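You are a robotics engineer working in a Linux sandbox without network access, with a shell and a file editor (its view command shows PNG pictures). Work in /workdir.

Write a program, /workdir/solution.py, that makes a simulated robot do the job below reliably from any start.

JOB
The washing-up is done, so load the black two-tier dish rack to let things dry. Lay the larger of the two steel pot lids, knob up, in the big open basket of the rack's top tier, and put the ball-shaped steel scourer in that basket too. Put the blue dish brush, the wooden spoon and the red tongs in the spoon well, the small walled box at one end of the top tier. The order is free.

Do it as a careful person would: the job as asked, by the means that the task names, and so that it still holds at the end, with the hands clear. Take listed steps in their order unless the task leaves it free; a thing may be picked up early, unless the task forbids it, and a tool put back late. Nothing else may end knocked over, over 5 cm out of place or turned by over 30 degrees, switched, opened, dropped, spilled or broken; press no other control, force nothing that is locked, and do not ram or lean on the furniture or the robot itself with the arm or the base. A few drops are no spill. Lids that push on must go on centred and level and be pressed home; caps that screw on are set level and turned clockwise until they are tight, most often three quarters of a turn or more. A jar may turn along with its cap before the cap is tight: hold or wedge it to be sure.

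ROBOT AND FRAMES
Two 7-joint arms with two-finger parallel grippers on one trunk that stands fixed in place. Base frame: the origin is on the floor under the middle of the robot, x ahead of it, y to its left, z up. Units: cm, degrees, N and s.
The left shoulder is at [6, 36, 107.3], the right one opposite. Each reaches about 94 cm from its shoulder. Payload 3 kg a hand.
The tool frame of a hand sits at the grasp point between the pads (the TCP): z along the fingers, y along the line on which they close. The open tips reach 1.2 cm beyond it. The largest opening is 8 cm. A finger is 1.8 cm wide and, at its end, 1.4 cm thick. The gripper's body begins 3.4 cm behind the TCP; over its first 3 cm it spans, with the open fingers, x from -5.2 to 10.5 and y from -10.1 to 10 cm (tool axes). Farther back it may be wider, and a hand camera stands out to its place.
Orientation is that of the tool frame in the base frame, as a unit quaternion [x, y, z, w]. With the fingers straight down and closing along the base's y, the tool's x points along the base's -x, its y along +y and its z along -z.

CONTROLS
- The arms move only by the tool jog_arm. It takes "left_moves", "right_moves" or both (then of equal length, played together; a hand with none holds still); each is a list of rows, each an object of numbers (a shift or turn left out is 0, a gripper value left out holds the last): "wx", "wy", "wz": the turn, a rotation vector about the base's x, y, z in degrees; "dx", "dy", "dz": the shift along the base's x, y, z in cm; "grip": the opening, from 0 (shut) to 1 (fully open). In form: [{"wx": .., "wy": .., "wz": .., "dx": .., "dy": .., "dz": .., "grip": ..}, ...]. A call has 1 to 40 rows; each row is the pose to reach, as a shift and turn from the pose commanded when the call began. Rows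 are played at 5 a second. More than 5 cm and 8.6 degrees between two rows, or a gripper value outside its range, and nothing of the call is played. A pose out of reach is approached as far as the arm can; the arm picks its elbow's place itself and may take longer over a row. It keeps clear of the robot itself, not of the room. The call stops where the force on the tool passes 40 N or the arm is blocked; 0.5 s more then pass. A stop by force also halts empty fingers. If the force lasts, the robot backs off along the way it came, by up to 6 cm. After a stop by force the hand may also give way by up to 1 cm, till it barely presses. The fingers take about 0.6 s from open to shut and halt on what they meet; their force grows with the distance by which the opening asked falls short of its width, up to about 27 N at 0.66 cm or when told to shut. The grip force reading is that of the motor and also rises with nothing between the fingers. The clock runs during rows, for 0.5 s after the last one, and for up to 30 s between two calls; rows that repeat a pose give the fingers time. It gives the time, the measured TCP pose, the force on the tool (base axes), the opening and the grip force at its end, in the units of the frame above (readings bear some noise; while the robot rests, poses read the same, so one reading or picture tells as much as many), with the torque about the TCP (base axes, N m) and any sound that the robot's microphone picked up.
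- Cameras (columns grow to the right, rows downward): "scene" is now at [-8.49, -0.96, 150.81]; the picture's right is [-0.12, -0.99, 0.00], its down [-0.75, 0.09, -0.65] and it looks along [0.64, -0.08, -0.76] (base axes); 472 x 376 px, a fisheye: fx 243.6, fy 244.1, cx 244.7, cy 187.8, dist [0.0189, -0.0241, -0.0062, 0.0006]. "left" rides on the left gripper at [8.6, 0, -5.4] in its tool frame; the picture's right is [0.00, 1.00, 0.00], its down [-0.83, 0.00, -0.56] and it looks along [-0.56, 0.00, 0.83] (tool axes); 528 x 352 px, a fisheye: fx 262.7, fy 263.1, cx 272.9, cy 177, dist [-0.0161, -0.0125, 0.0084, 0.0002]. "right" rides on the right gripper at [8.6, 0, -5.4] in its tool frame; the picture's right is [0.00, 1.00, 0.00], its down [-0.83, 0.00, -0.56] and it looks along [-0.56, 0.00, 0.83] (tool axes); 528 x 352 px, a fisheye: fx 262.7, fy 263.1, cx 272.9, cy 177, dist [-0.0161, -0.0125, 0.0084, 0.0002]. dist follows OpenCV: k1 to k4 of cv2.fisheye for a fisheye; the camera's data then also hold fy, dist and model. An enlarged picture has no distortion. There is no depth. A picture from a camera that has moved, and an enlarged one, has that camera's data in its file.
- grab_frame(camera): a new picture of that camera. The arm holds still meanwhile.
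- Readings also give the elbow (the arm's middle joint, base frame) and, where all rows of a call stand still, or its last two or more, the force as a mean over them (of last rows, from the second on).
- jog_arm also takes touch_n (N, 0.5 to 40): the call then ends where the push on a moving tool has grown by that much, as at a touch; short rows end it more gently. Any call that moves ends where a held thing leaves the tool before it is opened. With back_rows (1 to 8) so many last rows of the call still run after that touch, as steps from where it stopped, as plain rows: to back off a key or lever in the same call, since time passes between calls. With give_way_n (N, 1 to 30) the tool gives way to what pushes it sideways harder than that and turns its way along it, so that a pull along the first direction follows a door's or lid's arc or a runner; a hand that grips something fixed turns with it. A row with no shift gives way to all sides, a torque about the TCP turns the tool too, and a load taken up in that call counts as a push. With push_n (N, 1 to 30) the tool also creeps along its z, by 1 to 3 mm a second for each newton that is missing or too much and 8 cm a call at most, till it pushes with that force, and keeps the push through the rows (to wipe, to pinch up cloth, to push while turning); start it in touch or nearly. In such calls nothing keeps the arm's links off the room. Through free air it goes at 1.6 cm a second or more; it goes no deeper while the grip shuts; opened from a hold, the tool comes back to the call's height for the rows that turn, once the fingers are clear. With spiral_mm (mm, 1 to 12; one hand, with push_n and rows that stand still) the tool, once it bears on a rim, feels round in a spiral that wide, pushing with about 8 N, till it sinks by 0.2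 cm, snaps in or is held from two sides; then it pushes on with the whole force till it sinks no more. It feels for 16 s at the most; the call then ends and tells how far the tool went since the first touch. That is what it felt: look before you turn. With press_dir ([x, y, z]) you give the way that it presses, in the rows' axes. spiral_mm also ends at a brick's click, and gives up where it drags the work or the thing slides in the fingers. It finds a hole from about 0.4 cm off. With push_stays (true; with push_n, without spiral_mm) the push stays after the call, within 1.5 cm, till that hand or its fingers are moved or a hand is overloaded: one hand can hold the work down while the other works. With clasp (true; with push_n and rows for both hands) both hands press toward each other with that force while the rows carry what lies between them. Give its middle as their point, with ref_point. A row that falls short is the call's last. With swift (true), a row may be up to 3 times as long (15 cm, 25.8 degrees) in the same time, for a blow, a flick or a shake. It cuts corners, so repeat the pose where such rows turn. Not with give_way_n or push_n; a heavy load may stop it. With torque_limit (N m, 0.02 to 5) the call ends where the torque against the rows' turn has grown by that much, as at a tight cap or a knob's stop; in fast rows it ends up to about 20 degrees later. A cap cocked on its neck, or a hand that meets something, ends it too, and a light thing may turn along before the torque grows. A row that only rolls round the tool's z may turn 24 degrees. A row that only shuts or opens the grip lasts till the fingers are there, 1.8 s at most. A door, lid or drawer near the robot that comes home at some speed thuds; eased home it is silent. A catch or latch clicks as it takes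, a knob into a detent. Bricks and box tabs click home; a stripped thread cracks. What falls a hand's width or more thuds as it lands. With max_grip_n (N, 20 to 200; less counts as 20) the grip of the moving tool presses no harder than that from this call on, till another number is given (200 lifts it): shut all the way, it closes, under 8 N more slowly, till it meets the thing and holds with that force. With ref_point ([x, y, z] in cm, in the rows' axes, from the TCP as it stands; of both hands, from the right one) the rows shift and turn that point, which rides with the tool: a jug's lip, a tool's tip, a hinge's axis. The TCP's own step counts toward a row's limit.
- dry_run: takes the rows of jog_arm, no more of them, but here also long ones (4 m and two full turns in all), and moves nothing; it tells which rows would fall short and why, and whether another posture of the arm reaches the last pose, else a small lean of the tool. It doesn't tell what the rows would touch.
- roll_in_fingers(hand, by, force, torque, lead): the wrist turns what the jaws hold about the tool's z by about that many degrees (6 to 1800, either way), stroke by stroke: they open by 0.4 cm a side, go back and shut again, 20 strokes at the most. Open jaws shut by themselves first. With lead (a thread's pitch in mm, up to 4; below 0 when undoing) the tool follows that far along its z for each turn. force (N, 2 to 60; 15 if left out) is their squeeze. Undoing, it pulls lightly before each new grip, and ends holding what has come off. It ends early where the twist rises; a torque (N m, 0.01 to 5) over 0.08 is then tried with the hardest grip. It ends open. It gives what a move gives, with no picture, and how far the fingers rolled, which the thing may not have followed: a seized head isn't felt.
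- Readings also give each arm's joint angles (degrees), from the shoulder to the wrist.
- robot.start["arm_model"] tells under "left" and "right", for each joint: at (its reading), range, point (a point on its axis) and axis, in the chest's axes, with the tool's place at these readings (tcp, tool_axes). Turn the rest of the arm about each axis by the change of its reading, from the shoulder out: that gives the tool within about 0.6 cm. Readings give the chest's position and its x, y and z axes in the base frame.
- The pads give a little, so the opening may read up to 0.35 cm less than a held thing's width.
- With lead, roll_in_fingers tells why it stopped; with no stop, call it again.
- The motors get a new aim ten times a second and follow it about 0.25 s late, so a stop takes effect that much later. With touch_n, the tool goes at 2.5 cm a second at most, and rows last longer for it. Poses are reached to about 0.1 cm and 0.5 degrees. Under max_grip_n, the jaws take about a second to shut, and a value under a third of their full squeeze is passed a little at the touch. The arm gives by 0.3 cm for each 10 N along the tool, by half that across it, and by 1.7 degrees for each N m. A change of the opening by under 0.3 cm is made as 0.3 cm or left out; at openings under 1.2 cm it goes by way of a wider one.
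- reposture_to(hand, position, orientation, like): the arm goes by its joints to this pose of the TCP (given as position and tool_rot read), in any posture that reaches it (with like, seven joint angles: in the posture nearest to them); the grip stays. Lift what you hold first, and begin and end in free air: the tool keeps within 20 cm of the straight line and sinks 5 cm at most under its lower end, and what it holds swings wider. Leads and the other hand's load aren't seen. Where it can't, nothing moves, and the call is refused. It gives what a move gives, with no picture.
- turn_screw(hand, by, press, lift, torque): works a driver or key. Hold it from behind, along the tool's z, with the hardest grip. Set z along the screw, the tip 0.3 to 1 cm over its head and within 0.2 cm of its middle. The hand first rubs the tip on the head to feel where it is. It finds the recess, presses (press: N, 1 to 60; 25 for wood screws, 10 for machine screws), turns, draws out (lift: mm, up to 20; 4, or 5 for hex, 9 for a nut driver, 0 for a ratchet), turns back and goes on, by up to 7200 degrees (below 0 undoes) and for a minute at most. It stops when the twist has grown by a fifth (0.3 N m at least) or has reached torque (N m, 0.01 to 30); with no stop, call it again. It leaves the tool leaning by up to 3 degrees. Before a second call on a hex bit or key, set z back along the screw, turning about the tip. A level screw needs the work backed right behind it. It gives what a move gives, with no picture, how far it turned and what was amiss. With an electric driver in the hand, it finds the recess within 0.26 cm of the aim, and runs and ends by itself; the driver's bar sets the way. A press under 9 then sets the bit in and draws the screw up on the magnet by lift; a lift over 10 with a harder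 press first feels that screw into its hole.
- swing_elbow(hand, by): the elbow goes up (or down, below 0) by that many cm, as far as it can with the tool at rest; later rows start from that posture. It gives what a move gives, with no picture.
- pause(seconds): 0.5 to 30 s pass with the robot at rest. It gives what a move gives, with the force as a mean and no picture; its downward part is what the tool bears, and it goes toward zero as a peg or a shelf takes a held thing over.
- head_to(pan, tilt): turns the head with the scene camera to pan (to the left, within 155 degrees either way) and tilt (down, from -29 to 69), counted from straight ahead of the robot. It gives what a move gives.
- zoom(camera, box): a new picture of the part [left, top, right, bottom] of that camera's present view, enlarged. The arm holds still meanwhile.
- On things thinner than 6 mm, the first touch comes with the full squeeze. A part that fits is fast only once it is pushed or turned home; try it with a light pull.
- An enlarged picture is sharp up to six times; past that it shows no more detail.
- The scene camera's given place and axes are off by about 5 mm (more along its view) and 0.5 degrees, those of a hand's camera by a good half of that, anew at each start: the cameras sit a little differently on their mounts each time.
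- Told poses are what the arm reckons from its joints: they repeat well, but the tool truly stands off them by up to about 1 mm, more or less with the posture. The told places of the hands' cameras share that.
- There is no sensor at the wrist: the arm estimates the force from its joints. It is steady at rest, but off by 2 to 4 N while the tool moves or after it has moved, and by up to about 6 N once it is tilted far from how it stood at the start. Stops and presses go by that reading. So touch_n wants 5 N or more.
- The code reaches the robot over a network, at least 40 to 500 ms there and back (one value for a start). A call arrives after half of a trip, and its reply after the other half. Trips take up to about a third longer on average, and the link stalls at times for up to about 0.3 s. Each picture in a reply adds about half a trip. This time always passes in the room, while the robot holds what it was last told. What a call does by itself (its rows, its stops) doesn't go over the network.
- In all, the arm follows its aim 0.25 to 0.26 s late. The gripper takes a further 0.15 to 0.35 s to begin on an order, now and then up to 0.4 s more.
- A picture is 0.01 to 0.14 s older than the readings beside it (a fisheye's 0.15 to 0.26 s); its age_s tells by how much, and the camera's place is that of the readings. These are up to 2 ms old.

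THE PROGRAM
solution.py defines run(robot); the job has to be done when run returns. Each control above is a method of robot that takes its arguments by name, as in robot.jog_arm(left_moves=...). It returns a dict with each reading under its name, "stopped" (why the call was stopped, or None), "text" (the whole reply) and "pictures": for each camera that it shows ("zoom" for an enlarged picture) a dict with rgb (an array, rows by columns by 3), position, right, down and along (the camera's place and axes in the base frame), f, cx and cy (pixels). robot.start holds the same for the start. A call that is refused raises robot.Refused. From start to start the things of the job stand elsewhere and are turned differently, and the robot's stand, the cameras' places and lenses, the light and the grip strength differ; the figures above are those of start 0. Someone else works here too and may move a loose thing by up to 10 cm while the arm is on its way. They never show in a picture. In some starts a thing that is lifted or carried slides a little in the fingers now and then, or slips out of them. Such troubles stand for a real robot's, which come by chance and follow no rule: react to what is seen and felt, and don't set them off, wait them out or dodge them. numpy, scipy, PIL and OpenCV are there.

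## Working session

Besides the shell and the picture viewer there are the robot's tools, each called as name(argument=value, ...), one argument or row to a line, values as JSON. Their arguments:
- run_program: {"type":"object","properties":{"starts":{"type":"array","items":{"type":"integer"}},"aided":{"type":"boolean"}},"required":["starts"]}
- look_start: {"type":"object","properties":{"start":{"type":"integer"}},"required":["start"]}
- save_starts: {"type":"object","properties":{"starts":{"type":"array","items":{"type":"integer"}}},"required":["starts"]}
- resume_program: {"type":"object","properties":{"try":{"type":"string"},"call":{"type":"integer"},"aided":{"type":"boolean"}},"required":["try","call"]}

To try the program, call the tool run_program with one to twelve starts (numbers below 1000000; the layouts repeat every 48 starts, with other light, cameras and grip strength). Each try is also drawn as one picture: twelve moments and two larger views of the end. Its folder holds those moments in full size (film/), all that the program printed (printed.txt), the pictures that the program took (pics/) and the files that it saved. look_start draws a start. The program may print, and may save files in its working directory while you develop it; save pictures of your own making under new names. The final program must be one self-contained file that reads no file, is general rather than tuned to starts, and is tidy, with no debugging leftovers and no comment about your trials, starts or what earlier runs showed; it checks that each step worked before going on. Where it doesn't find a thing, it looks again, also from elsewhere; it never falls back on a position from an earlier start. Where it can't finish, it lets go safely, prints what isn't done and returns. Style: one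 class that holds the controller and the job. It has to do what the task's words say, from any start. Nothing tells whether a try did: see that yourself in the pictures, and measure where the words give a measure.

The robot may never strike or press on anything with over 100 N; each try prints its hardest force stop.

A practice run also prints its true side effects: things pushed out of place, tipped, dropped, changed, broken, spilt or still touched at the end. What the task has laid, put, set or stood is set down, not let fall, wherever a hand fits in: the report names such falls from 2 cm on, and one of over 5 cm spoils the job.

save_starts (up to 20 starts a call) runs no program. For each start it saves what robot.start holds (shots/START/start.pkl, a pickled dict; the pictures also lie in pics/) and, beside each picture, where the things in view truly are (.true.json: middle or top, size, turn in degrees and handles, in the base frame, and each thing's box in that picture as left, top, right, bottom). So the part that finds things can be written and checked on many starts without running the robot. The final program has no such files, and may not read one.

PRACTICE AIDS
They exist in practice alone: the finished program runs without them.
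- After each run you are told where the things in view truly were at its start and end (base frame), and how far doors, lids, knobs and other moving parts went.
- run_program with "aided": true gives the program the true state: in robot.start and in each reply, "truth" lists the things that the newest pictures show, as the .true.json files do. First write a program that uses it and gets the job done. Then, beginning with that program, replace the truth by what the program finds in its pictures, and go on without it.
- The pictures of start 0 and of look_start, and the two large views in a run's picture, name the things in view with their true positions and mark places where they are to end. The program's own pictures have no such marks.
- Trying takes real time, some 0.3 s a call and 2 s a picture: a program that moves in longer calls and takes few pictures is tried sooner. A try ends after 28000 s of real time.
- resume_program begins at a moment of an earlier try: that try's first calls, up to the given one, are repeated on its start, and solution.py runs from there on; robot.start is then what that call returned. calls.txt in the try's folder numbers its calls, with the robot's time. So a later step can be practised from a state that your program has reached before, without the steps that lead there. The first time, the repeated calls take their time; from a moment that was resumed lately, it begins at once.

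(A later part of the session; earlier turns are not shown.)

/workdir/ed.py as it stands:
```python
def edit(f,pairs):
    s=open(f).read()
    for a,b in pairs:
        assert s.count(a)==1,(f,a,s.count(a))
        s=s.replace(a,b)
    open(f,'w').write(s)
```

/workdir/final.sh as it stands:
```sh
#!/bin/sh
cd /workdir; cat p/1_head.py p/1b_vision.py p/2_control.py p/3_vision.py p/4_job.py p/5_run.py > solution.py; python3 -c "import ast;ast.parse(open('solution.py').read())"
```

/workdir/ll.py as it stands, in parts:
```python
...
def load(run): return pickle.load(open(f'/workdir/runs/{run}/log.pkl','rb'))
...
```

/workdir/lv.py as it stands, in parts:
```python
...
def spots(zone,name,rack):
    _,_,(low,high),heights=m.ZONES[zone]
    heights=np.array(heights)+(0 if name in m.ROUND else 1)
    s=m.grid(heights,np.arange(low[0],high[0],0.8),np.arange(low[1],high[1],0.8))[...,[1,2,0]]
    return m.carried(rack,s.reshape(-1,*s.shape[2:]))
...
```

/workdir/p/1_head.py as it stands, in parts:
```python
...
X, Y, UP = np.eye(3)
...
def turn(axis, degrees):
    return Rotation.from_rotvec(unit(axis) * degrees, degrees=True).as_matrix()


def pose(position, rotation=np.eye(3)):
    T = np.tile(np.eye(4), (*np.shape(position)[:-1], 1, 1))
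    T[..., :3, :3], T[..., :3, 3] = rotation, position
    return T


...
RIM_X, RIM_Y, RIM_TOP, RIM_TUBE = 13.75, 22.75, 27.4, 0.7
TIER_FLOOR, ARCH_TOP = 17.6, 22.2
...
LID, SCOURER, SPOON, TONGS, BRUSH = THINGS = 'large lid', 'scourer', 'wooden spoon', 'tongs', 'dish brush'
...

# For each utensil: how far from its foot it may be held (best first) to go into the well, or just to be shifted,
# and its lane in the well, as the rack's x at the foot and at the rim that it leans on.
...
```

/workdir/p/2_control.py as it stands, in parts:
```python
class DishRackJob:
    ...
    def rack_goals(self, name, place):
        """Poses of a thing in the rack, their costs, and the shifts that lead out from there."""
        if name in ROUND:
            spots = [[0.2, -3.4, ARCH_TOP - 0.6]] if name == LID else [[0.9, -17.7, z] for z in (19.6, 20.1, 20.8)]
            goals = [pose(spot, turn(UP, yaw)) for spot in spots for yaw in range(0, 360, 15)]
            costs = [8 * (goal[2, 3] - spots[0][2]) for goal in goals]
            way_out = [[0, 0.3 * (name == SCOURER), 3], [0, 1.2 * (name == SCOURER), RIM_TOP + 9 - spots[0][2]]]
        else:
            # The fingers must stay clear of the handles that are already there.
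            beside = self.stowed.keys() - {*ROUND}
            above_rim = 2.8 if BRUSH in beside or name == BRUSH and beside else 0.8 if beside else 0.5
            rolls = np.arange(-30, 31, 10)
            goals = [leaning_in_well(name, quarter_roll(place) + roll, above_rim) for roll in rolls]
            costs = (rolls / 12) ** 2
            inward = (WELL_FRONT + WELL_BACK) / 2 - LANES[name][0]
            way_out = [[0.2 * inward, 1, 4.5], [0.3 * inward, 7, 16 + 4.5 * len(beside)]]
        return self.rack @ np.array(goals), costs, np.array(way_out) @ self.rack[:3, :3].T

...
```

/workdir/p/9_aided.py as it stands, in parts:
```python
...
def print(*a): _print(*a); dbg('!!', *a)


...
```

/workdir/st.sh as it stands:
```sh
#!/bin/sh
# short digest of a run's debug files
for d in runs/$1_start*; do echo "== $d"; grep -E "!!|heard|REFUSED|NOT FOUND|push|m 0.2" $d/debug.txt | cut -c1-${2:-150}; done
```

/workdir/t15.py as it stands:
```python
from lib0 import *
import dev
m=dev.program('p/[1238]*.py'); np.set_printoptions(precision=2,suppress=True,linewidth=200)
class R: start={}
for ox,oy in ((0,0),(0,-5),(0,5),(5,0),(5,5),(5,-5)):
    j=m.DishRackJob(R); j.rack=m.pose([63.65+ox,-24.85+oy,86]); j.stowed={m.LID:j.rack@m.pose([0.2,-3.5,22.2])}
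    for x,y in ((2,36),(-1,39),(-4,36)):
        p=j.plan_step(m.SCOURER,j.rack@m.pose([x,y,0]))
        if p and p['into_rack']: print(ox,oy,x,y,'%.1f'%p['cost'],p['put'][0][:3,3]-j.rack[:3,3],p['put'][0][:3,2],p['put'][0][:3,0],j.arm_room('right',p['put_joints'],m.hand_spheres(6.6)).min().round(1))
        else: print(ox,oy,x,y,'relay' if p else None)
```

```bash
cd /workdir; ./st.sh 025 140; grep -h -E "found large lid.*STOWED" runs/025_start*/debug.txt | sed 's/.*STOWED//' | tr '\n' ';'; echo;  grep -h -E "found scourer.*STOWED" runs/025_start*/debug.txt | sed 's/.*STOWED//' | tr '\n' ';'; echo; grep -A14 "found scourer.*STOWED" runs/025_start82/debug.txt runs/025_start84/debug.txt -h | cut -c1-170
```

```text
== runs/025_start70
!! The rack is loaded.
== runs/025_start74
!! The rack is loaded.
== runs/025_start81
!! The rack is loaded.
== runs/025_start82
   plan left direct m 0.2 cost 13.4 hold [21.3  0.   0.9] z [-0.3  0.  -1. ] put [ 55.2  -5.4 118.6] 1s
!! wooden spoon: the left hand met something on its way
   plan left direct m 0.2 cost 13.8 hold [21.   0.   0.7] z [ 0.  0. -1.] put [ 55.2  -5.5 118.3] 1s
!! wooden spoon: it has left the fingers
   plan left direct m 0.2 cost 15.5 hold [21.   0.   0.7] z [ 0.  0. -1.] put [ 55.2  -5.4 118.3] 1s
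   plan left direct m 0.2 cost 15.1 hold [17.7  0.1  0.8] z [ 0.2 -0.4 -0.9] put [ 57.9  -9.2 118.2] 3s
!! The rack is loaded.
== runs/025_start83
!! scourer: it is no longer where it was seen
!! The rack is loaded.
== runs/025_start84
!! wooden spoon: the fingers did not take it (opening 0.0 cm)
!! The rack is loaded.
== runs/025_start85
!! The rack is loaded.
== runs/025_start86
!! tongs: it has left the fingers
!! The rack is loaded.
== runs/025_start87
!! The rack is loaded.
== runs/025_start88
!! large lid: it has left the fingers
!! dish brush: it is no longer where it was seen
!! The rack is loaded.
== runs/025_start89
!! scourer: it has left the fingers
!! The rack is loaded.
== runs/025_start90
!! tongs: it has left the fingers
!! tongs: it is no longer where it was seen
!! The rack is loaded.
 [ 0.3 -3.4 25.2] 0; [ 0.2 -3.4 25.2] 0; [ 0.2 -3.5 25.2] 2; [ 0.5 -3.6 25.1] 1; [ 0.2 -3.4 25.2] 0; [-0.  -3.2 25.2] 2; [ 0.5 -3.4 25.1] 1; [ 0.  -3.5 25.2] 0; [ 0.  -3.3 25.2] 0; [ 0.3 -3.8 25.1] 2; [ 0.1 -3.2 25.2] 1; [ 0.5 -3.3 25.1] 2;
 [  0.8 -16.9  19.4] 1; [  0.9 -17.3  19.5] 4; [  1.  -17.2  19.3] 0; [  0.7 -17.5  19.7] 7; [  0.8 -17.2  19.5] 3; [  0.9 -17.1  19.4] 1; [  0.5 -17.5  19.7] 7; [  0.7 -16.9  19.3] 0; [  0.5 -17.6  19.8] 7; [  0.1 -18.1  19.7] 7; [  0.5 -18.   19.7] 6; [  0.5 -16.6  19.3] 0;
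#85 t=158 found scourer [  0.5 -17.7  18. ] dir [0. 0. 1.] roll 0 err [-0.2 -0.2  0.1] STOWED [  0.7 -17.5  19.7] 7
#94 t=172 found wooden spoon [ 1.  69.9  0.6] dir [ 1. -0.  0.] roll 0 err [-0.4  0.   0. ]
   plan left direct m 0.2 cost 13.4 hold [21.3  0.   0.9] z [-0.3  0.  -1. ] put [ 55.2  -5.4 118.6] 1s
   hover [-0.6 -0.1  0. ] err [-1.  -0.1  0. ]
   #102 jog_ t=191 [70.44, 39.84, 88.61] w4.0 touch
   #103 jog_ t=192 [70.44, 39.84, 88.6] w4.0 touch
!! wooden spoon: the left hand met something on its way
#126 t=230 found wooden spoon [ 2.  72.8  0.6] dir [ 1. -0.  0.] roll 0 err [-0.4 -0.1  0. ]
   plan left direct m 0.2 cost 13.8 hold [21.   0.   0.7] z [ 0.  0. -1.] put [ 55.2  -5.5 118.3] 1s
   hover [-0.1  0.1  0. ] err [-0.5  0.   0. ]
   #137 jog_ t=254 [71.29, 42.65, 101.03] w0.0 the held thing left the tool; the commanded p
!! wooden spoon: it has left the fingers
#160 t=293 found wooden spoon [ 4.  73.   0.6] dir [ 1. -0.  0.] roll 0 err [-0.4  0.   0. ]
   plan left direct m 0.2 cost 15.5 hold [21.   0.   0.7] z [ 0.  0. -1.] put [ 55.2  -5.4 118.3] 1s
   hover [ 0.  -0.1  0. ] err [-0.4 -0.1  0. ]
--
#108 t=192 found scourer [  0.4 -17.   18.7] dir [0. 0. 1.] roll 0 err [-0.5  0.2  1.1] STOWED [  0.9 -17.1  19.4] 1
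#117 t=206 found wooden spoon [ 1.7 69.3  0.6] dir [1. 0. 0.] roll 0 err [ 0.2 -0.3  0. ]
   plan left direct m 1.0 cost 3.9 hold [21.   0.   0.7] z [ 0.  0. -1.] put [ 55.1  -0.1 118.2] 0s
   hover [ 0.1 -0.1  0. ] err [ 0.3 -0.3  0. ]
!! wooden spoon: the fingers did not take it (opening 0.0 cm)
#150 t=260 found wooden spoon [ 0.4 74.9  0.6] dir [ 1. -0.  0.] roll 0 err [ 0.1 -0.2  0. ]
   plan left direct m 1.0 cost 6.0 hold [19.   0.   0.7] z [ 0.  0. -1.] put [ 55.1  -1.6 116.9] 0s
   hover [ 0.1 -0.2  0. ] err [ 0.2 -0.4  0. ]
   held w 1.07 foot moved [-0.1  0.  -0.8] err [ 0.1  0.1 -0.1] err [ 0.1  0.1 -0.2]
#178 t=315 found wooden spoon [-8.8 19.9 26.8] dir [-0.   0.8  0.7] roll 180 err [-0.5 -0.   0.3] STOWED [-8.4 19.7 26.8] 39
#187 t=324 found tongs [  1.3 -30.5   1.5] dir [1.  0.2 0. ] roll -180 err [-0.1  0.4  0. ]
   plan right direct m 1.0 cost 15.1 hold [18.3  2.4 -0.7] z [-0.   0.3 -0.9] put [ 64.   -2.  117.4] 0s
   hover [0.1 0.1 0. ] err [0.  0.4 0. ]
   held w 0.33 foot moved [ 0.4 -0.  -0.2] err [ 0.2 -0.1  0.1] err [ 0.2 -0.4 -0.1]
   #201 jog_ t=358 [63.87, -1.87, 117.16] w0.33 touch
```

View /workdir/runs/025_start85/film.png

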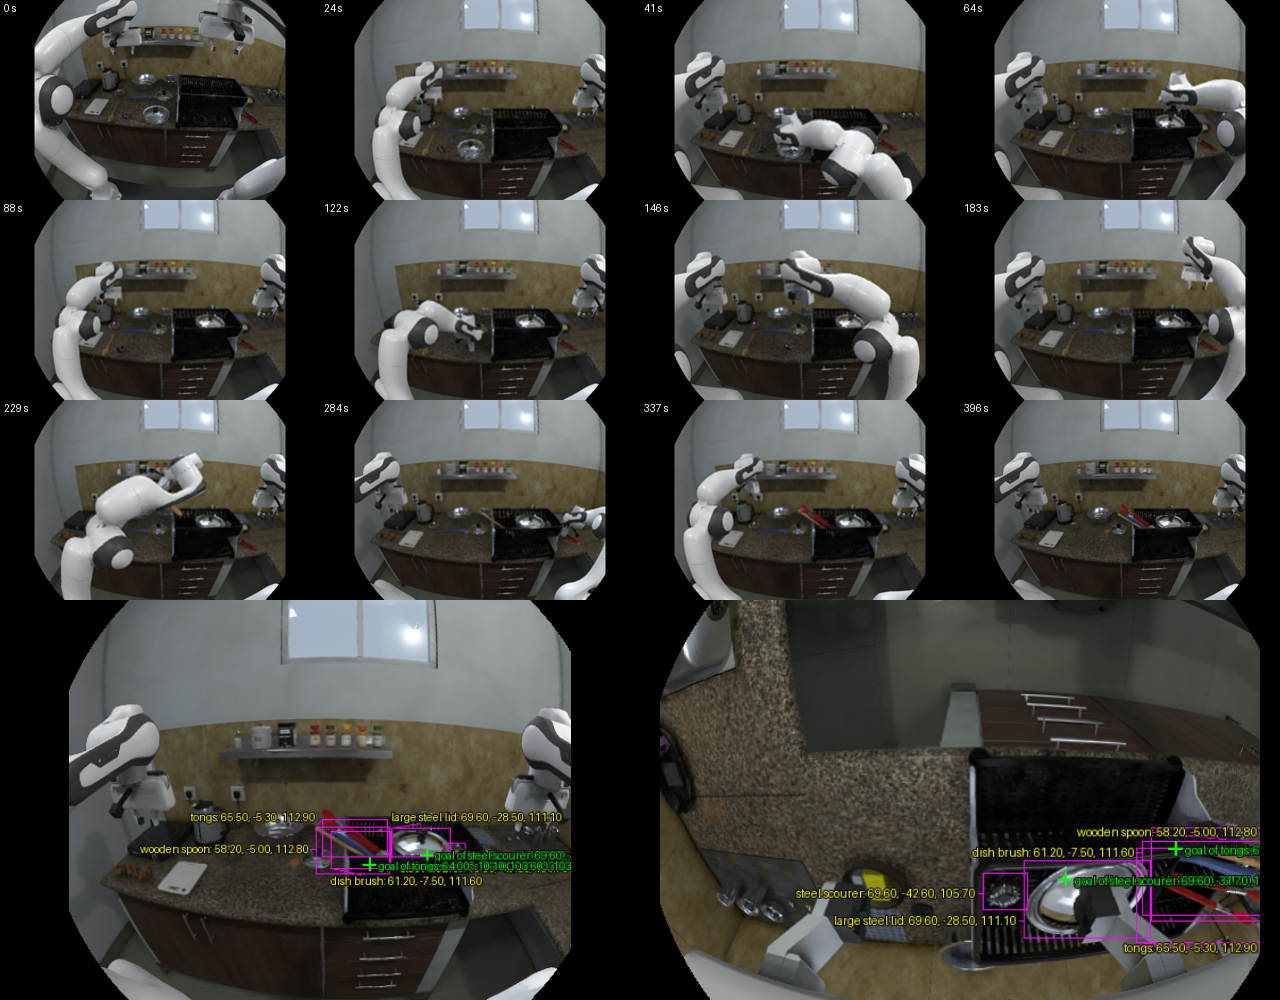

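```bash
cd /workdir; cp -r p old/p_025; python3 - <<'E'
from ed import edit
edit('p/2_control.py',[
("""            spots = [[0.2, -3.4, ARCH_TOP - 0.6]] if name == LID else [[0.9, -17.7, z] for z in (19.6, 20.1, 20.8)]
            goals = [pose(spot, turn(UP, yaw)) for spot in spots for yaw in range(0, 360, 15)]
            costs = [8 * (goal[2, 3] - spots[0][2]) for goal in goals]
            way_out = [[0, 0.3 * (name == SCOURER), 3], [0, 1.2 * (name == SCOURER), RIM_TOP + 9 - spots[0][2]]]
""","""            x, y, heights, slant = BASKET_PLACES[name]
            goals = [pose([x, y, z], turn(UP, yaw)) for z in heights for yaw in range(0, 360, 15)]
            costs = [8 * (goal[2, 3] - heights[0]) for goal in goals]
            way_out = [[0, slant / 4, 3], [0, slant, RIM_TOP + 9 - heights[0]]]
"""),
])
edit('p/1_head.py',[
("""# For each utensil: how far""","""# The lid lies on the arches by the divider, and the scourer between it and the end wall. For each: the rack's x
# and y, the heights at which it may be let go (best first), and how far from the end wall it comes slanting in.
BASKET_PLACES = {LID: (0.2, -3.4, [ARCH_TOP - 0.6], 0), SCOURER: (0.9, -17.7, [19.6, 20.1, 20.8], 1.2)}

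# For each utensil: how far"""),
])
E
./final.sh; awk 'length>120{print FILENAME": "FNR}' solution.py; wc -l solution.py; python3 -m pyflakes solution.py 2>&1 | head; grep -n -i -E "open\(|pickle|truth|debug|start [0-9]" solution.py; python3 t15.py | head -3
```

```text
1245 solution.py
python3.13: No module named pyflakes
0 0 2 36 9.6 [  0.9 -17.7  21.2] [-0.   -0.31 -0.95] [-0.   -0.95  0.31] 1.0
0 0 -1 39 8.5 [  0.9 -17.7  21.2] [ 0.  0. -1.] [-0. -1.  0.] 0.8
0 0 -4 36 9.5 [  0.9 -17.7  21.2] [-0.   -0.31 -0.95] [-0.   -0.95  0.31] 1.1
```

run_program(
  starts=[1000,1001,1002,1003,1004,1005,1006,1007,1008,1009,1010,1011],
)

```text
start 1000: the program ran to its end; ended at 438 s after 221 calls; force stops 0; side effects: none; picture: runs/026_start1000/film.png
truly, at the start (base frame, cm): large steel lid middle [64.0, 12.0, 88.9], turned 180.0 degrees; dish rack top basket top [64.4, -36.5, 103.6], turned -180.0 degrees; steel scourer middle [64.7, 30.3, 87.7], turned 70.0 degrees; dish brush middle [86.9, 28.5, 88.0], turned -92.0 degrees; dish rack spoon well top [59.0, -14.8, 103.6], turned -180.0 degrees; wooden spoon middle [63.1, 44.7, 86.8], turned -159.0 degrees; tongs middle [65.5, -63.5, 87.5], turned 180.0 degrees
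truly, at the end (base frame, cm): large steel lid middle [63.8, -33.0, 111.2], turned 150.0 degrees; dish rack top basket top [64.5, -36.6, 103.6], turned -180.0 degrees; steel scourer middle [64.5, -47.5, 105.7], turned -12.0 degrees; dish brush middle [55.9, -12.3, 111.6], turned -67.0 degrees; dish rack spoon well top [59.0, -14.9, 103.6], turned -180.0 degrees; wooden spoon middle [53.1, -9.8, 112.8], turned -78.0 degrees; tongs middle [60.3, -10.2, 112.8], turned 98.0 degrees; dish rack middle [62.6, -29.5, 99.7], turned -180.0 degrees
truly, parts that move: kettle lid turns from 0 (shut) to 82 (open) degrees: -0 at the start, -0 to -0 on the way, -0 at the end; kitchen scale tare button slides from 0 (shut) to 2 (open) mm: -0 at the start, -0 to -0 on the way, -0 at the end; kettle switch turns from 0 (shut) to 14 (open) degrees: 0 at the start, 0 to 0 on the way, 0 at the end; top drawer slides from 0 (shut) to 515 (open) mm: -0 at the start, -0 to -0 on the way, -0 at the end; right low cupboard door turns from 0 (shut) to 108 (open) degrees: 0 at the start, 0 to 0 on the way, 0 at the end; induction plate heat dial turns from 210 (shut) to 0 (open) degrees: 210 at the start, 210 to 210 on the way, 210 at the end
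The rack is loaded.

start 1001: the program ran to its end; ended at 436 s after 222 calls; force stops 0; side effects: none; picture: runs/026_start1001/film.png
truly, at the start (base frame, cm): large steel lid middle [64.0, 14.7, 88.9], turned -92.0 degrees; dish rack top basket top [64.4, -31.5, 103.6], turned -180.0 degrees; steel scourer middle [66.2, 34.7, 87.7], turned -65.0 degrees; dish brush middle [81.0, 31.0, 88.0], turned -88.0 degrees; dish rack spoon well top [59.0, -9.8, 103.6], turned -180.0 degrees; wooden spoon middle [65.0, 45.0, 86.8], turned 180.0 degrees; tongs middle [61.0, -61.9, 87.5], turned -135.0 degrees
truly, at the end (base frame, cm): large steel lid middle [63.7, -28.1, 111.2], turned -121.0 degrees; dish rack top basket top [64.4, -31.5, 103.6], turned -180.0 degrees; steel scourer middle [64.4, -42.2, 105.7], turned -136.0 degrees; dish brush middle [57.6, -7.4, 113.3], turned -84.0 degrees; dish rack spoon well top [59.0, -9.8, 103.6], turned -180.0 degrees; wooden spoon middle [55.8, -4.3, 113.2], turned -95.0 degrees; tongs middle [60.2, -5.1, 112.8], turned 95.0 degrees
truly, parts that move: kettle lid turns from 0 (shut) to 82 (open) degrees: -0 at the start, -0 to -0 on the way, -0 at the end; kitchen scale tare button slides from 0 (shut) to 2 (open) mm: -0 at the start, -0 to -0 on the way, -0 at the end; kettle switch turns from 0 (shut) to 14 (open) degrees: 0 at the start, 0 to 0 on the way, 0 at the end; top drawer slides from 0 (shut) to 515 (open) mm: -0 at the start, -0 to -0 on the way, -0 at the end; right low cupboard door turns from 0 (shut) to 108 (open) degrees: 0 at the start, 0 to 0 on the way, 0 at the end
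The rack is loaded.

start 1002: the program ran to its end; ended at 443 s after 251 calls; force stops 0; side effects: none; picture: runs/026_start1002/film.png
truly, at the start (base frame, cm): large steel lid middle [64.0, 12.0, 88.9], turned 180.0 degrees; dish rack top basket top [64.4, -36.5, 103.6], turned -180.0 degrees; steel scourer middle [59.4, 27.8, 87.7], turned 178.0 degrees; dish brush middle [81.0, 26.0, 88.0], turned -88.0 degrees; dish rack spoon well top [59.0, -14.8, 103.6], turned -180.0 degrees; wooden spoon middle [65.0, 40.0, 86.8], turned 180.0 degrees; tongs middle [69.2, -63.0, 87.5], turned -2.0 degrees; dish rack middle [62.5, -29.4, 99.7], turned -180.0 degrees
truly, at the end (base frame, cm): large steel lid middle [64.8, -33.0, 111.1], turned 148.0 degrees; dish rack top basket top [64.8, -36.6, 103.6], turned -179.0 degrees; steel scourer middle [65.1, -47.3, 105.7], turned 75.0 degrees; dish brush middle [57.6, -11.8, 112.3], turned -83.0 degrees; dish rack spoon well top [59.1, -15.0, 103.6], turned -179.0 degrees; wooden spoon middle [55.6, -9.8, 112.9], turned -93.0 degrees; tongs middle [60.8, -10.2, 112.9], turned 92.0 degrees; dish rack middle [62.8, -29.6, 99.7], turned -179.0 degrees
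truly, parts that move: kettle lid turns from 0 (shut) to 82 (open) degrees: -0 at the start, -0 to -0 on the way, -0 at the end; kitchen scale tare button slides from 0 (shut) to 2 (open) mm: -0 at the start, -0 to -0 on the way, -0 at the end; kettle switch turns from 0 (shut) to 14 (open) degrees: 0 at the start, 0 to 0 on the way, 0 at the end; top drawer slides from 0 (shut) to 515 (open) mm: -0 at the start, -0 to -0 on the way, -0 at the end; right low cupboard door turns from 0 (shut) to 108 (open) degrees: 0 at the start, 0 to 0 on the way, 0 at the end
large lid: the fingers did not take it (opening 0.0 cm)
The rack is loaded.

start 1003: the program ran to its end; ended at 441 s after 249 calls; force stops 0; side effects: steel scourer was let fall 2 cm into its place; picture: runs/026_start1003/film.png
truly, at the start (base frame, cm): large steel lid middle [68.3, 10.0, 88.9], turned 164.0 degrees; dish rack top basket top [69.3, -36.5, 103.6], turned 180.0 degrees; steel scourer middle [76.0, 30.4, 87.7], turned 144.0 degrees; dish brush middle [86.0, 26.0, 88.0], turned -88.0 degrees; dish rack spoon well top [63.9, -14.8, 103.6], turned 180.0 degrees; wooden spoon middle [70.0, 40.0, 86.8], turned 180.0 degrees; tongs middle [65.2, -66.8, 87.5], turned -167.0 degrees; dish rack middle [67.5, -29.5, 99.7], turned 180.0 degrees
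truly, at the end (base frame, cm): large steel lid middle [69.5, -33.2, 111.1], turned 134.0 degrees; dish rack top basket top [69.4, -36.6, 103.6], turned -180.0 degrees; steel scourer middle [69.4, -47.9, 105.8], turned 73.0 degrees; dish brush middle [62.1, -11.7, 112.3], turned -76.0 degrees; dish rack spoon well top [63.9, -14.9, 103.6], turned -180.0 degrees; wooden spoon middle [59.1, -9.8, 112.8], turned -85.0 degrees; tongs middle [65.6, -9.8, 113.1], turned 94.0 degrees
truly, parts that move: kitchen scale tare button slides from 0 (shut) to 2 (open) mm: -0 at the start, -0 to -0 on the way, -0 at the end; kettle lid turns from 0 (shut) to 82 (open) degrees: -0 at the start, -0 to -0 on the way, -0 at the end; kettle switch turns from 0 (shut) to 14 (open) degrees: 0 at the start, 0 to 0 on the way, 0 at the end; top drawer slides from 0 (shut) to 515 (open) mm: -0 at the start, -0 to -0 on the way, -0 at the end; right low cupboard door turns from 0 (shut) to 108 (open) degrees: 0 at the start, 0 to 0 on the way, 0 at the end
dish brush: it is no longer where it was seen
The rack is loaded.

start 1004: the program ran to its end; ended at 428 s after 219 calls; force stops 0; side effects: none; picture: runs/026_start1004/film.png
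truly, at the start (base frame, cm): large steel lid middle [65.8, 11.5, 88.9], turned -92.0 degrees; dish rack top basket top [64.4, -31.5, 103.6], turned -180.0 degrees; steel scourer middle [71.5, 32.9, 87.7], turned -54.0 degrees; dish brush middle [81.0, 31.0, 88.0], turned -88.0 degrees; dish rack spoon well top [59.0, -9.8, 103.6], turned -180.0 degrees; wooden spoon middle [65.0, 45.0, 86.8], turned 180.0 degrees; tongs middle [60.7, -54.5, 87.2], turned 7.0 degrees
truly, at the end (base frame, cm): large steel lid middle [62.8, -28.7, 110.9], turned -104.0 degrees; dish rack top basket top [64.4, -31.6, 103.6], turned -180.0 degrees; steel scourer middle [64.4, -42.7, 105.7], turned -134.0 degrees; dish brush middle [57.3, -7.3, 113.3], turned -84.0 degrees; dish rack spoon well top [59.0, -9.9, 103.6], turned -180.0 degrees; wooden spoon middle [55.8, -4.3, 113.1], turned -95.0 degrees; tongs middle [60.0, -4.8, 113.1], turned 93.0 degrees
truly, parts that move: kettle lid turns from 0 (shut) to 82 (open) degrees: -0 at the start, -0 to -0 on the way, -0 at the end; kitchen scale tare button slides from 0 (shut) to 2 (open) mm: -0 at the start, -0 to -0 on the way, -0 at the end; kettle switch turns from 0 (shut) to 14 (open) degrees: 0 at the start, 0 to 0 on the way, 0 at the end; top drawer slides from 0 (shut) to 515 (open) mm: -0 at the start, -0 to -0 on the way, -0 at the end; right low cupboard door turns from 0 (shut) to 108 (open) degrees: 0 at the start, 0 to 0 on the way, 0 at the end
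The rack is loaded.

start 1005: the program ran to its end; ended at 506 s after 287 calls; force stops 0; side effects: none; picture: runs/026_start1005/film.png
truly, at the start (base frame, cm): large steel lid middle [62.0, 14.7, 88.9], turned 178.0 degrees; dish rack top basket top [64.3, -31.5, 103.6], turned 180.0 degrees; steel scourer middle [55.5, 36.1, 87.7], turned -166.0 degrees; dish brush middle [81.0, 31.0, 88.0], turned -88.0 degrees; dish rack spoon well top [58.9, -9.8, 103.6], turned 180.0 degrees; wooden spoon middle [61.3, 45.8, 86.8], turned 179.0 degrees; tongs middle [59.6, -61.2, 87.5], turned 134.0 degrees
truly, at the end (base frame, cm): large steel lid middle [62.5, -28.0, 110.9], turned 170.0 degrees; dish rack top basket top [64.2, -31.6, 103.6], turned 180.0 degrees; steel scourer middle [64.2, -41.5, 105.3], turned 134.0 degrees; dish brush middle [57.5, -7.3, 113.2], turned -83.0 degrees; dish rack spoon well top [58.8, -9.9, 103.5], turned 180.0 degrees; wooden spoon middle [55.1, -4.5, 113.0], turned -96.0 degrees; tongs middle [60.0, -5.1, 112.8], turned 93.0 degrees
truly, parts that move: kettle lid turns from 0 (shut) to 82 (open) degrees: -0 at the start, -0 to -0 on the way, -0 at the end; kitchen scale tare button slides from 0 (shut) to 2 (open) mm: -0 at the start, -0 to -0 on the way, -0 at the end; kettle switch turns from 0 (shut) to 14 (open) degrees: 0 at the start, 0 to 0 on the way, 0 at the end; top drawer slides from 0 (shut) to 515 (open) mm: -0 at the start, -0 to -0 on the way, -0 at the end; right low cupboard door turns from 0 (shut) to 108 (open) degrees: 0 at the start, 0 to 0 on the way, 0 at the end
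large lid: the fingers did not take it (opening 0.0 cm)
dish brush: the left arm was stopped on its way: stopped (left hand): the held thing left the tool; the commanded pose is now the measured one
The rack is loaded.

start 1006: the program ran to its end; ended at 412 s after 219 calls; force stops 0; side effects: none; picture: runs/026_start1006/film.png
truly, at the start (base frame, cm): large steel lid middle [63.9, 12.1, 88.9], turned 2.0 degrees; dish rack top basket top [64.4, -31.5, 103.6], turned -180.0 degrees; steel scourer middle [70.2, 34.6, 87.7], turned 148.0 degrees; dish brush middle [81.0, 31.0, 88.0], turned -88.0 degrees; dish rack spoon well top [59.0, -9.8, 103.6], turned -180.0 degrees; wooden spoon middle [65.0, 45.0, 86.8], turned 180.0 degrees; tongs middle [68.3, -59.4, 87.5], turned 178.0 degrees; dish rack middle [62.5, -24.4, 99.7], turned -180.0 degrees
truly, at the end (base frame, cm): large steel lid middle [63.9, -28.6, 111.2], turned -13.0 degrees; dish rack top basket top [64.3, -31.5, 103.6], turned -180.0 degrees; steel scourer middle [64.2, -42.7, 105.7], turned 76.0 degrees; dish brush middle [56.3, -6.8, 112.2], turned -76.0 degrees; dish rack spoon well top [58.9, -9.8, 103.5], turned -180.0 degrees; wooden spoon middle [53.6, -4.6, 112.9], turned -83.0 degrees; tongs middle [60.1, -4.7, 113.1], turned 94.0 degrees
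truly, parts that move: kettle lid turns from 0 (shut) to 82 (open) degrees: -0 at the start, -0 to -0 on the way, -0 at the end; kitchen scale tare button slides from 0 (shut) to 2 (open) mm: -0 at the start, -0 to -0 on the way, -0 at the end; kettle switch turns from 0 (shut) to 14 (open) degrees: 0 at the start, 0 to 0 on the way, 0 at the end; top drawer slides from 0 (shut) to 515 (open) mm: -0 at the start, -0 to -0 on the way, -0 at the end; right low cupboard door turns from 0 (shut) to 108 (open) degrees: 0 at the start, 0 to 0 on the way, 0 at the end
The rack is loaded.

start 1007: the program ran to its end; ended at 678 s after 344 calls; force stops 0; side effects: none; picture: runs/026_start1007/film.png
truly, at the start (base frame, cm): large steel lid middle [64.0, 17.0, 88.9], turned 180.0 degrees; dish rack top basket top [64.3, -31.5, 103.6], turned 180.0 degrees; steel scourer middle [53.7, 34.9, 87.7], turned 88.0 degrees; dish brush middle [81.0, 31.0, 88.0], turned -88.0 degrees; dish rack spoon well top [58.9, -9.8, 103.6], turned 180.0 degrees; wooden spoon middle [60.5, 47.4, 86.8], turned 161.0 degrees; tongs middle [60.4, -62.4, 87.5], turned -57.0 degrees; dish rack middle [62.5, -24.5, 99.7], turned 180.0 degrees
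truly, at the end (base frame, cm): large steel lid middle [64.1, -27.8, 111.2], turned 152.0 degrees; dish rack top basket top [64.6, -31.6, 103.6], turned -179.0 degrees; steel scourer middle [64.8, -41.9, 105.3], turned -31.0 degrees; dish brush middle [56.7, -7.4, 111.6], turned -66.0 degrees; dish rack spoon well top [59.0, -10.0, 103.6], turned -179.0 degrees; wooden spoon middle [53.7, -4.9, 112.8], turned -83.0 degrees; tongs middle [60.6, -5.1, 112.9], turned 94.0 degrees
truly, parts that move: kettle lid turns from 0 (shut) to 82 (open) degrees: -0 at the start, -0 to -0 on the way, -0 at the end; kitchen scale tare button slides from 0 (shut) to 2 (open) mm: -0 at the start, -0 to -0 on the way, -0 at the end; kettle switch turns from 0 (shut) to 14 (open) degrees: 0 at the start, 0 to 0 on the way, 0 at the end; top drawer slides from 0 (shut) to 515 (open) mm: -0 at the start, -0 to -0 on the way, -0 at the end; right low cupboard door turns from 0 (shut) to 108 (open) degrees: 0 at the start, 0 to 0 on the way, 0 at the end
tongs: it has shifted in the fingers
Not done: wooden spoon: it was not found

start 1008: the program ran to its end; ended at 456 s after 254 calls; force stops 0; side effects: none; picture: runs/026_start1008/film.png
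truly, at the start (base frame, cm): large steel lid middle [62.4, 15.5, 88.9], turned 104.0 degrees; dish rack top basket top [64.4, -31.5, 103.6], turned -180.0 degrees; steel scourer middle [54.5, 35.5, 87.7], turned -125.0 degrees; dish brush middle [81.0, 31.0, 88.0], turned -88.0 degrees; dish rack spoon well top [59.0, -9.8, 103.6], turned -180.0 degrees; wooden spoon middle [65.0, 45.0, 86.8], turned 180.0 degrees; tongs middle [63.8, -62.4, 87.5], turned -122.0 degrees; dish rack middle [62.5, -24.4, 99.7], turned -180.0 degrees
truly, at the end (base frame, cm): large steel lid middle [63.9, -27.6, 111.2], turned 75.0 degrees; dish rack top basket top [64.5, -31.6, 103.6], turned -180.0 degrees; steel scourer middle [64.7, -42.2, 105.6], turned 166.0 degrees; dish brush middle [56.9, -6.8, 112.2], turned -80.0 degrees; dish rack spoon well top [59.0, -9.9, 103.6], turned -180.0 degrees; wooden spoon middle [54.8, -4.6, 113.0], turned -89.0 degrees; tongs middle [60.5, -4.9, 113.0], turned 94.0 degrees
truly, parts that move: kettle lid turns from 0 (shut) to 82 (open) degrees: -0 at the start, -0 to -0 on the way, -0 at the end; kitchen scale tare button slides from 0 (shut) to 2 (open) mm: -0 at the start, -0 to -0 on the way, -0 at the end; kettle switch turns from 0 (shut) to 14 (open) degrees: 0 at the start, 0 to 0 on the way, 0 at the end; top drawer slides from 0 (shut) to 515 (open) mm: -0 at the start, -0 to -0 on the way, -0 at the end; right low cupboard door turns from 0 (shut) to 108 (open) degrees: 0 at the start, 0 to 0 on the way, 0 at the end
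large lid: the right hand met something on its way
The rack is loaded.

start 1009: the program ran to its end; ended at 535 s after 266 calls; force stops 0; side effects: steel scourer was let fall 3 cm into its place; picture: runs/026_start1009/film.png
truly, at the start (base frame, cm): large steel lid middle [65.5, 13.1, 88.9], turned 0.0 degrees; dish rack top basket top [64.3, -36.5, 103.6], turned 180.0 degrees; steel scourer middle [63.8, 31.1, 87.7], turned -159.0 degrees; dish brush middle [81.0, 26.0, 88.0], turned -88.0 degrees; dish rack spoon well top [58.9, -14.8, 103.6], turned 180.0 degrees; wooden spoon middle [65.0, 40.0, 86.8], turned 180.0 degrees; tongs middle [66.6, -58.9, 87.5], turned -170.0 degrees
truly, at the end (base frame, cm): large steel lid middle [64.6, -33.3, 111.1], turned -29.0 degrees; dish rack top basket top [64.5, -36.6, 103.6], turned -180.0 degrees; steel scourer middle [64.6, -47.9, 105.7], turned 134.0 degrees; dish brush middle [57.2, -11.8, 112.3], turned -82.0 degrees; dish rack spoon well top [59.0, -15.0, 103.6], turned -180.0 degrees; wooden spoon middle [55.4, -9.7, 113.0], turned -92.0 degrees; tongs middle [60.6, -10.2, 112.8], turned 96.0 degrees; dish rack middle [62.6, -29.6, 99.7], turned -180.0 degrees
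truly, parts that move: kettle lid turns from 0 (shut) to 82 (open) degrees: -0 at the start, -0 to -0 on the way, -0 at the end; kettle switch turns from 0 (shut) to 14 (open) degrees: 0 at the start, 0 to 0 on the way, 0 at the end; kitchen scale tare button slides from 0 (shut) to 2 (open) mm: -0 at the start, -0 to -0 on the way, -0 at the end; top drawer slides from 0 (shut) to 515 (open) mm: -0 at the start, -0 to -0 on the way, -0 at the end; right low cupboard door turns from 0 (shut) to 108 (open) degrees: 0 at the start, 0 to 0 on the way, 0 at the end
dish brush: it has shifted in the fingers
The rack is loaded.

start 1010: the program ran to its end; ended at 498 s after 283 calls; force stops 0; side effects: steel scourer was let fall 2 cm into its place; picture: runs/026_start1010/film.png
truly, at the start (base frame, cm): large steel lid middle [59.3, 17.1, 88.9], turned 8.0 degrees; dish rack top basket top [64.4, -31.5, 103.6], turned -180.0 degrees; steel scourer middle [69.8, 35.9, 87.7], turned -74.0 degrees; dish brush middle [81.0, 31.0, 88.0], turned -88.0 degrees; dish rack spoon well top [59.0, -9.8, 103.6], turned -180.0 degrees; wooden spoon middle [65.0, 45.0, 86.8], turned 180.0 degrees; tongs middle [69.9, -59.8, 87.5], turned -176.0 degrees
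truly, at the end (base frame, cm): large steel lid middle [63.6, -27.7, 111.1], turned -24.0 degrees; dish rack top basket top [64.2, -31.6, 103.6], turned -180.0 degrees; steel scourer middle [64.3, -41.8, 105.3], turned -150.0 degrees; dish brush middle [58.0, -7.1, 113.5], turned -85.0 degrees; dish rack spoon well top [58.8, -9.9, 103.5], turned -180.0 degrees; wooden spoon middle [55.7, -4.4, 113.1], turned -95.0 degrees; tongs middle [60.3, -5.1, 112.9], turned 93.0 degrees
truly, parts that move: kettle lid turns from 0 (shut) to 82 (open) degrees: -0 at the start, -0 to -0 on the way, -0 at the end; kitchen scale tare button slides from 0 (shut) to 2 (open) mm: -0 at the start, -0 to -0 on the way, -0 at the end; kettle switch turns from 0 (shut) to 14 (open) degrees: 0 at the start, 0 to 0 on the way, 0 at the end; top drawer slides from 0 (shut) to 515 (open) mm: -0 at the start, -0 to -0 on the way, -0 at the end; right low cupboard door turns from 0 (shut) to 108 (open) degrees: 0 at the start, 0 to 0 on the way, 0 at the end; induction plate heat dial turns from 210 (shut) to 0 (open) degrees: 210 at the start, 210 to 210 on the way, 210 at the end
wooden spoon: the fingers did not take it (opening 0.0 cm)
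The rack is loaded.

start 1011: the program ran to its end; ended at 442 s after 248 calls; force stops 0; side effects: none; picture: runs/026_start1011/film.png
truly, at the start (base frame, cm): large steel lid middle [67.2, 17.2, 88.9], turned -95.0 degrees; dish rack top basket top [69.3, -31.5, 103.6], turned 180.0 degrees; steel scourer middle [74.6, 37.1, 87.7], turned -8.0 degrees; dish brush middle [86.0, 31.0, 88.0], turned -88.0 degrees; dish rack spoon well top [63.9, -9.8, 103.6], turned 180.0 degrees; wooden spoon middle [70.0, 45.0, 86.8], turned 180.0 degrees; tongs middle [68.5, -56.6, 87.5], turned -13.0 degrees
truly, at the end (base frame, cm): large steel lid middle [69.4, -28.6, 111.2], turned -124.0 degrees; dish rack top basket top [69.6, -31.7, 103.6], turned -180.0 degrees; steel scourer middle [69.9, -42.7, 105.7], turned -77.0 degrees; dish brush middle [62.2, -6.8, 112.3], turned -81.0 degrees; dish rack spoon well top [64.0, -10.0, 103.6], turned -180.0 degrees; wooden spoon middle [60.2, -4.7, 113.0], turned -91.0 degrees; tongs middle [65.4, -5.0, 113.0], turned 96.0 degrees
truly, parts that move: kitchen scale tare button slides from 0 (shut) to 2 (open) mm: -0 at the start, -0 to -0 on the way, -0 at the end; kettle lid turns from 0 (shut) to 82 (open) degrees: -0 at the start, -0 to -0 on the way, -0 at the end; kettle switch turns from 0 (shut) to 14 (open) degrees: 0 at the start, 0 to 0 on the way, 0 at the end; top drawer slides from 0 (shut) to 515 (open) mm: -0 at the start, -0 to -0 on the way, -0 at the end; right low cupboard door turns from 0 (shut) to 108 (open) degrees: 0 at the start, 0 to 0 on the way, 0 at the end
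The rack is loaded.
```

View /workdir/runs/026_start1007/film.png

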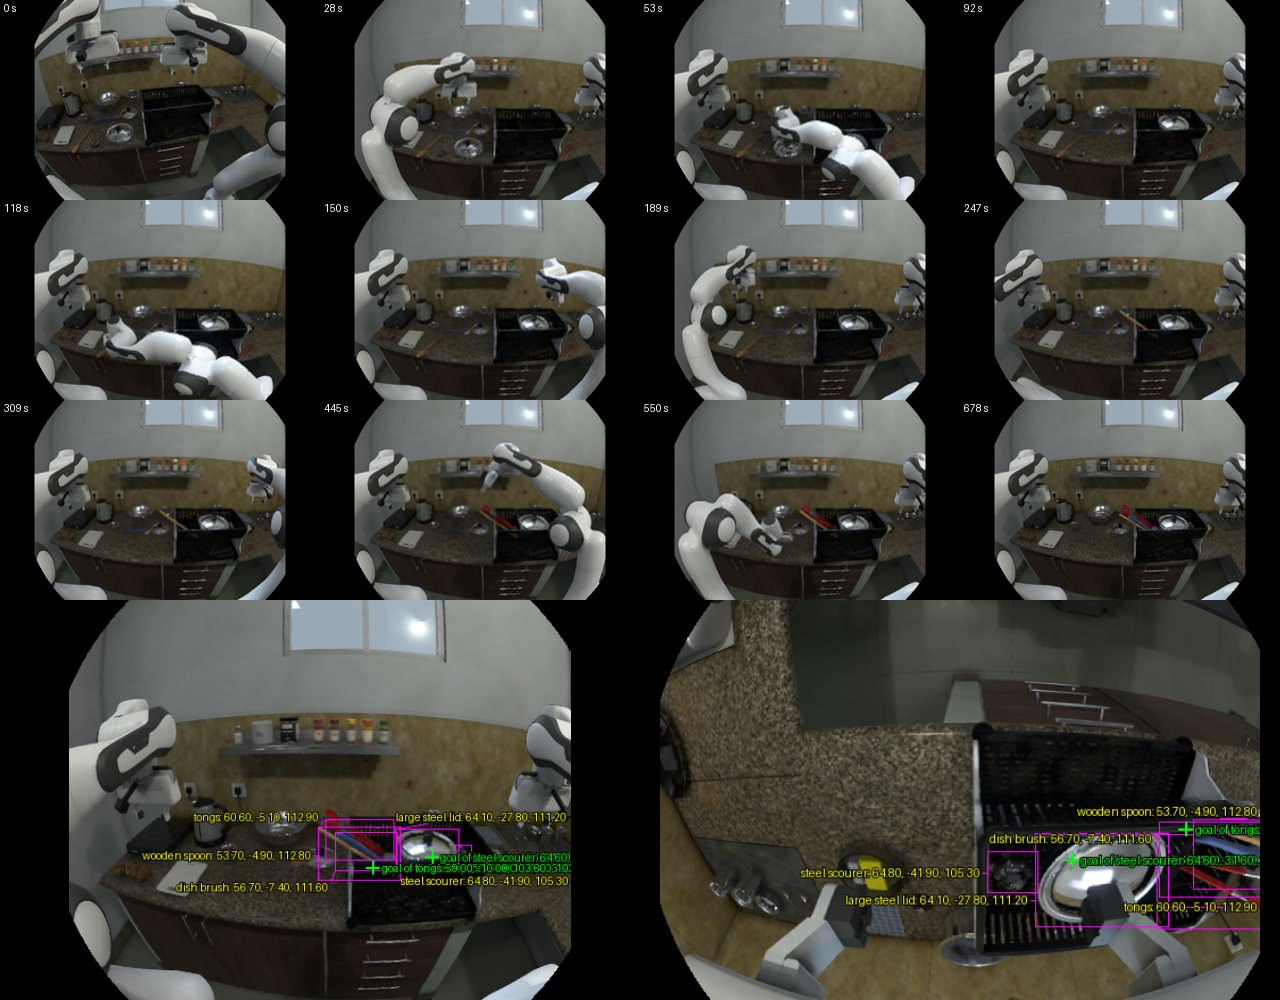

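```bash
cd /workdir; ls runs/026_start1007/pics | tail -8; ls runs/026_start1007/pics | wc -l; tail -3 runs/026_start1007/calls.txt; cat mont.py | head -30
```

```text
384_zoom.json
384_zoom.png
386_zoom.json
386_zoom.png
388_zoom.json
388_zoom.png
390_zoom.json
390_zoom.png
216
342 672.8 s reposture_to
343 673.1 s zoom
344 678.3 s reposture_to
import sys,cv2,numpy as np
def mont(ims,cols,out,gamma=1.0,cell=None):
    h=max(i.shape[0] for i in ims);w=max(i.shape[1] for i in ims)
    rows=-(-len(ims)//cols);M=np.zeros((rows*h,cols*w,3),np.uint8)
    for k,i in enumerate(ims):
        if i.ndim==2:i=np.dstack([i]*3)
        M[k//cols*h:k//cols*h+i.shape[0],k%cols*w:k%cols*w+i.shape[1]]=i
    if gamma!=1:M=(255*(M/255.)**gamma).astype(np.uint8)
    cv2.imwrite(out,M)
if __name__=='__main__':
    out,cols,g=sys.argv[1],int(sys.argv[2]),float(sys.argv[3])
    ims=[cv2.imread(f) for f in sys.argv[4:]]
    for i,f in zip(ims,sys.argv[4:]): cv2.putText(i,f.split('/')[-1][:-4],(3,12),0,0.4,(0,255,255),1)
    print([i.shape for i in ims]);mont(ims,cols,out,g)
```

```bash
cd /workdir; cat runs/026_start1007/pics/390_zoom.json | head -c 600; echo; python3 - <<'E'
import json,glob,numpy as np
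for f in sorted(glob.glob('runs/026_start1007/pics/*_zoom.json'))[-26:]:
    j=json.load(open(f)); print(f[-13:],np.round(j['position']))
E
```

```text
{"position": [48.51, -54.15, 133.97], "right": [-0.0051, 1.0, -0.0046], "down": [0.8442, 0.0068, 0.5361], "along": [0.5361, -0.0012, -0.8442], "f": 259.9, "cx": 258.9, "cy": 268.5, "age_s": 0.164}
320_zoom.json [51. 22. 95.]
328_zoom.json [ -7.   0. 155.]
337_zoom.json [ 51. -39. 144.]
339_zoom.json [ 52. -25. 143.]
341_zoom.json [ 36.  -9. 142.]
343_zoom.json [ 49. -13. 142.]
348_zoom.json [ 54.  19. 131.]
350_zoom.json [ 62.  22. 129.]
352_zoom.json [ 64.  43. 128.]
354_zoom.json [ 54.  41. 130.]
357_zoom.json [ 54. -72. 129.]
359_zoom.json [ 57. -68. 128.]
361_zoom.json [ 60. -58. 129.]
363_zoom.json [ 55. -59. 130.]
365_zoom.json [ 48. -34. 148.]
367_zoom.json [ 48. -20. 147.]
369_zoom.json [ 30.  -4. 146.]
371_zoom.json [ 44.  -9. 146.]
375_zoom.json [ 48.  24. 135.]
377_zoom.json [ 58.  26. 133.]
379_zoom.json [ 58.  48. 132.]
381_zoom.json [ 48.  46. 134.]
384_zoom.json [ 49. -67. 133.]
386_zoom.json [ 57. -66. 132.]
388_zoom.json [ 60. -55. 133.]
390_zoom.json [ 49. -54. 134.]
```

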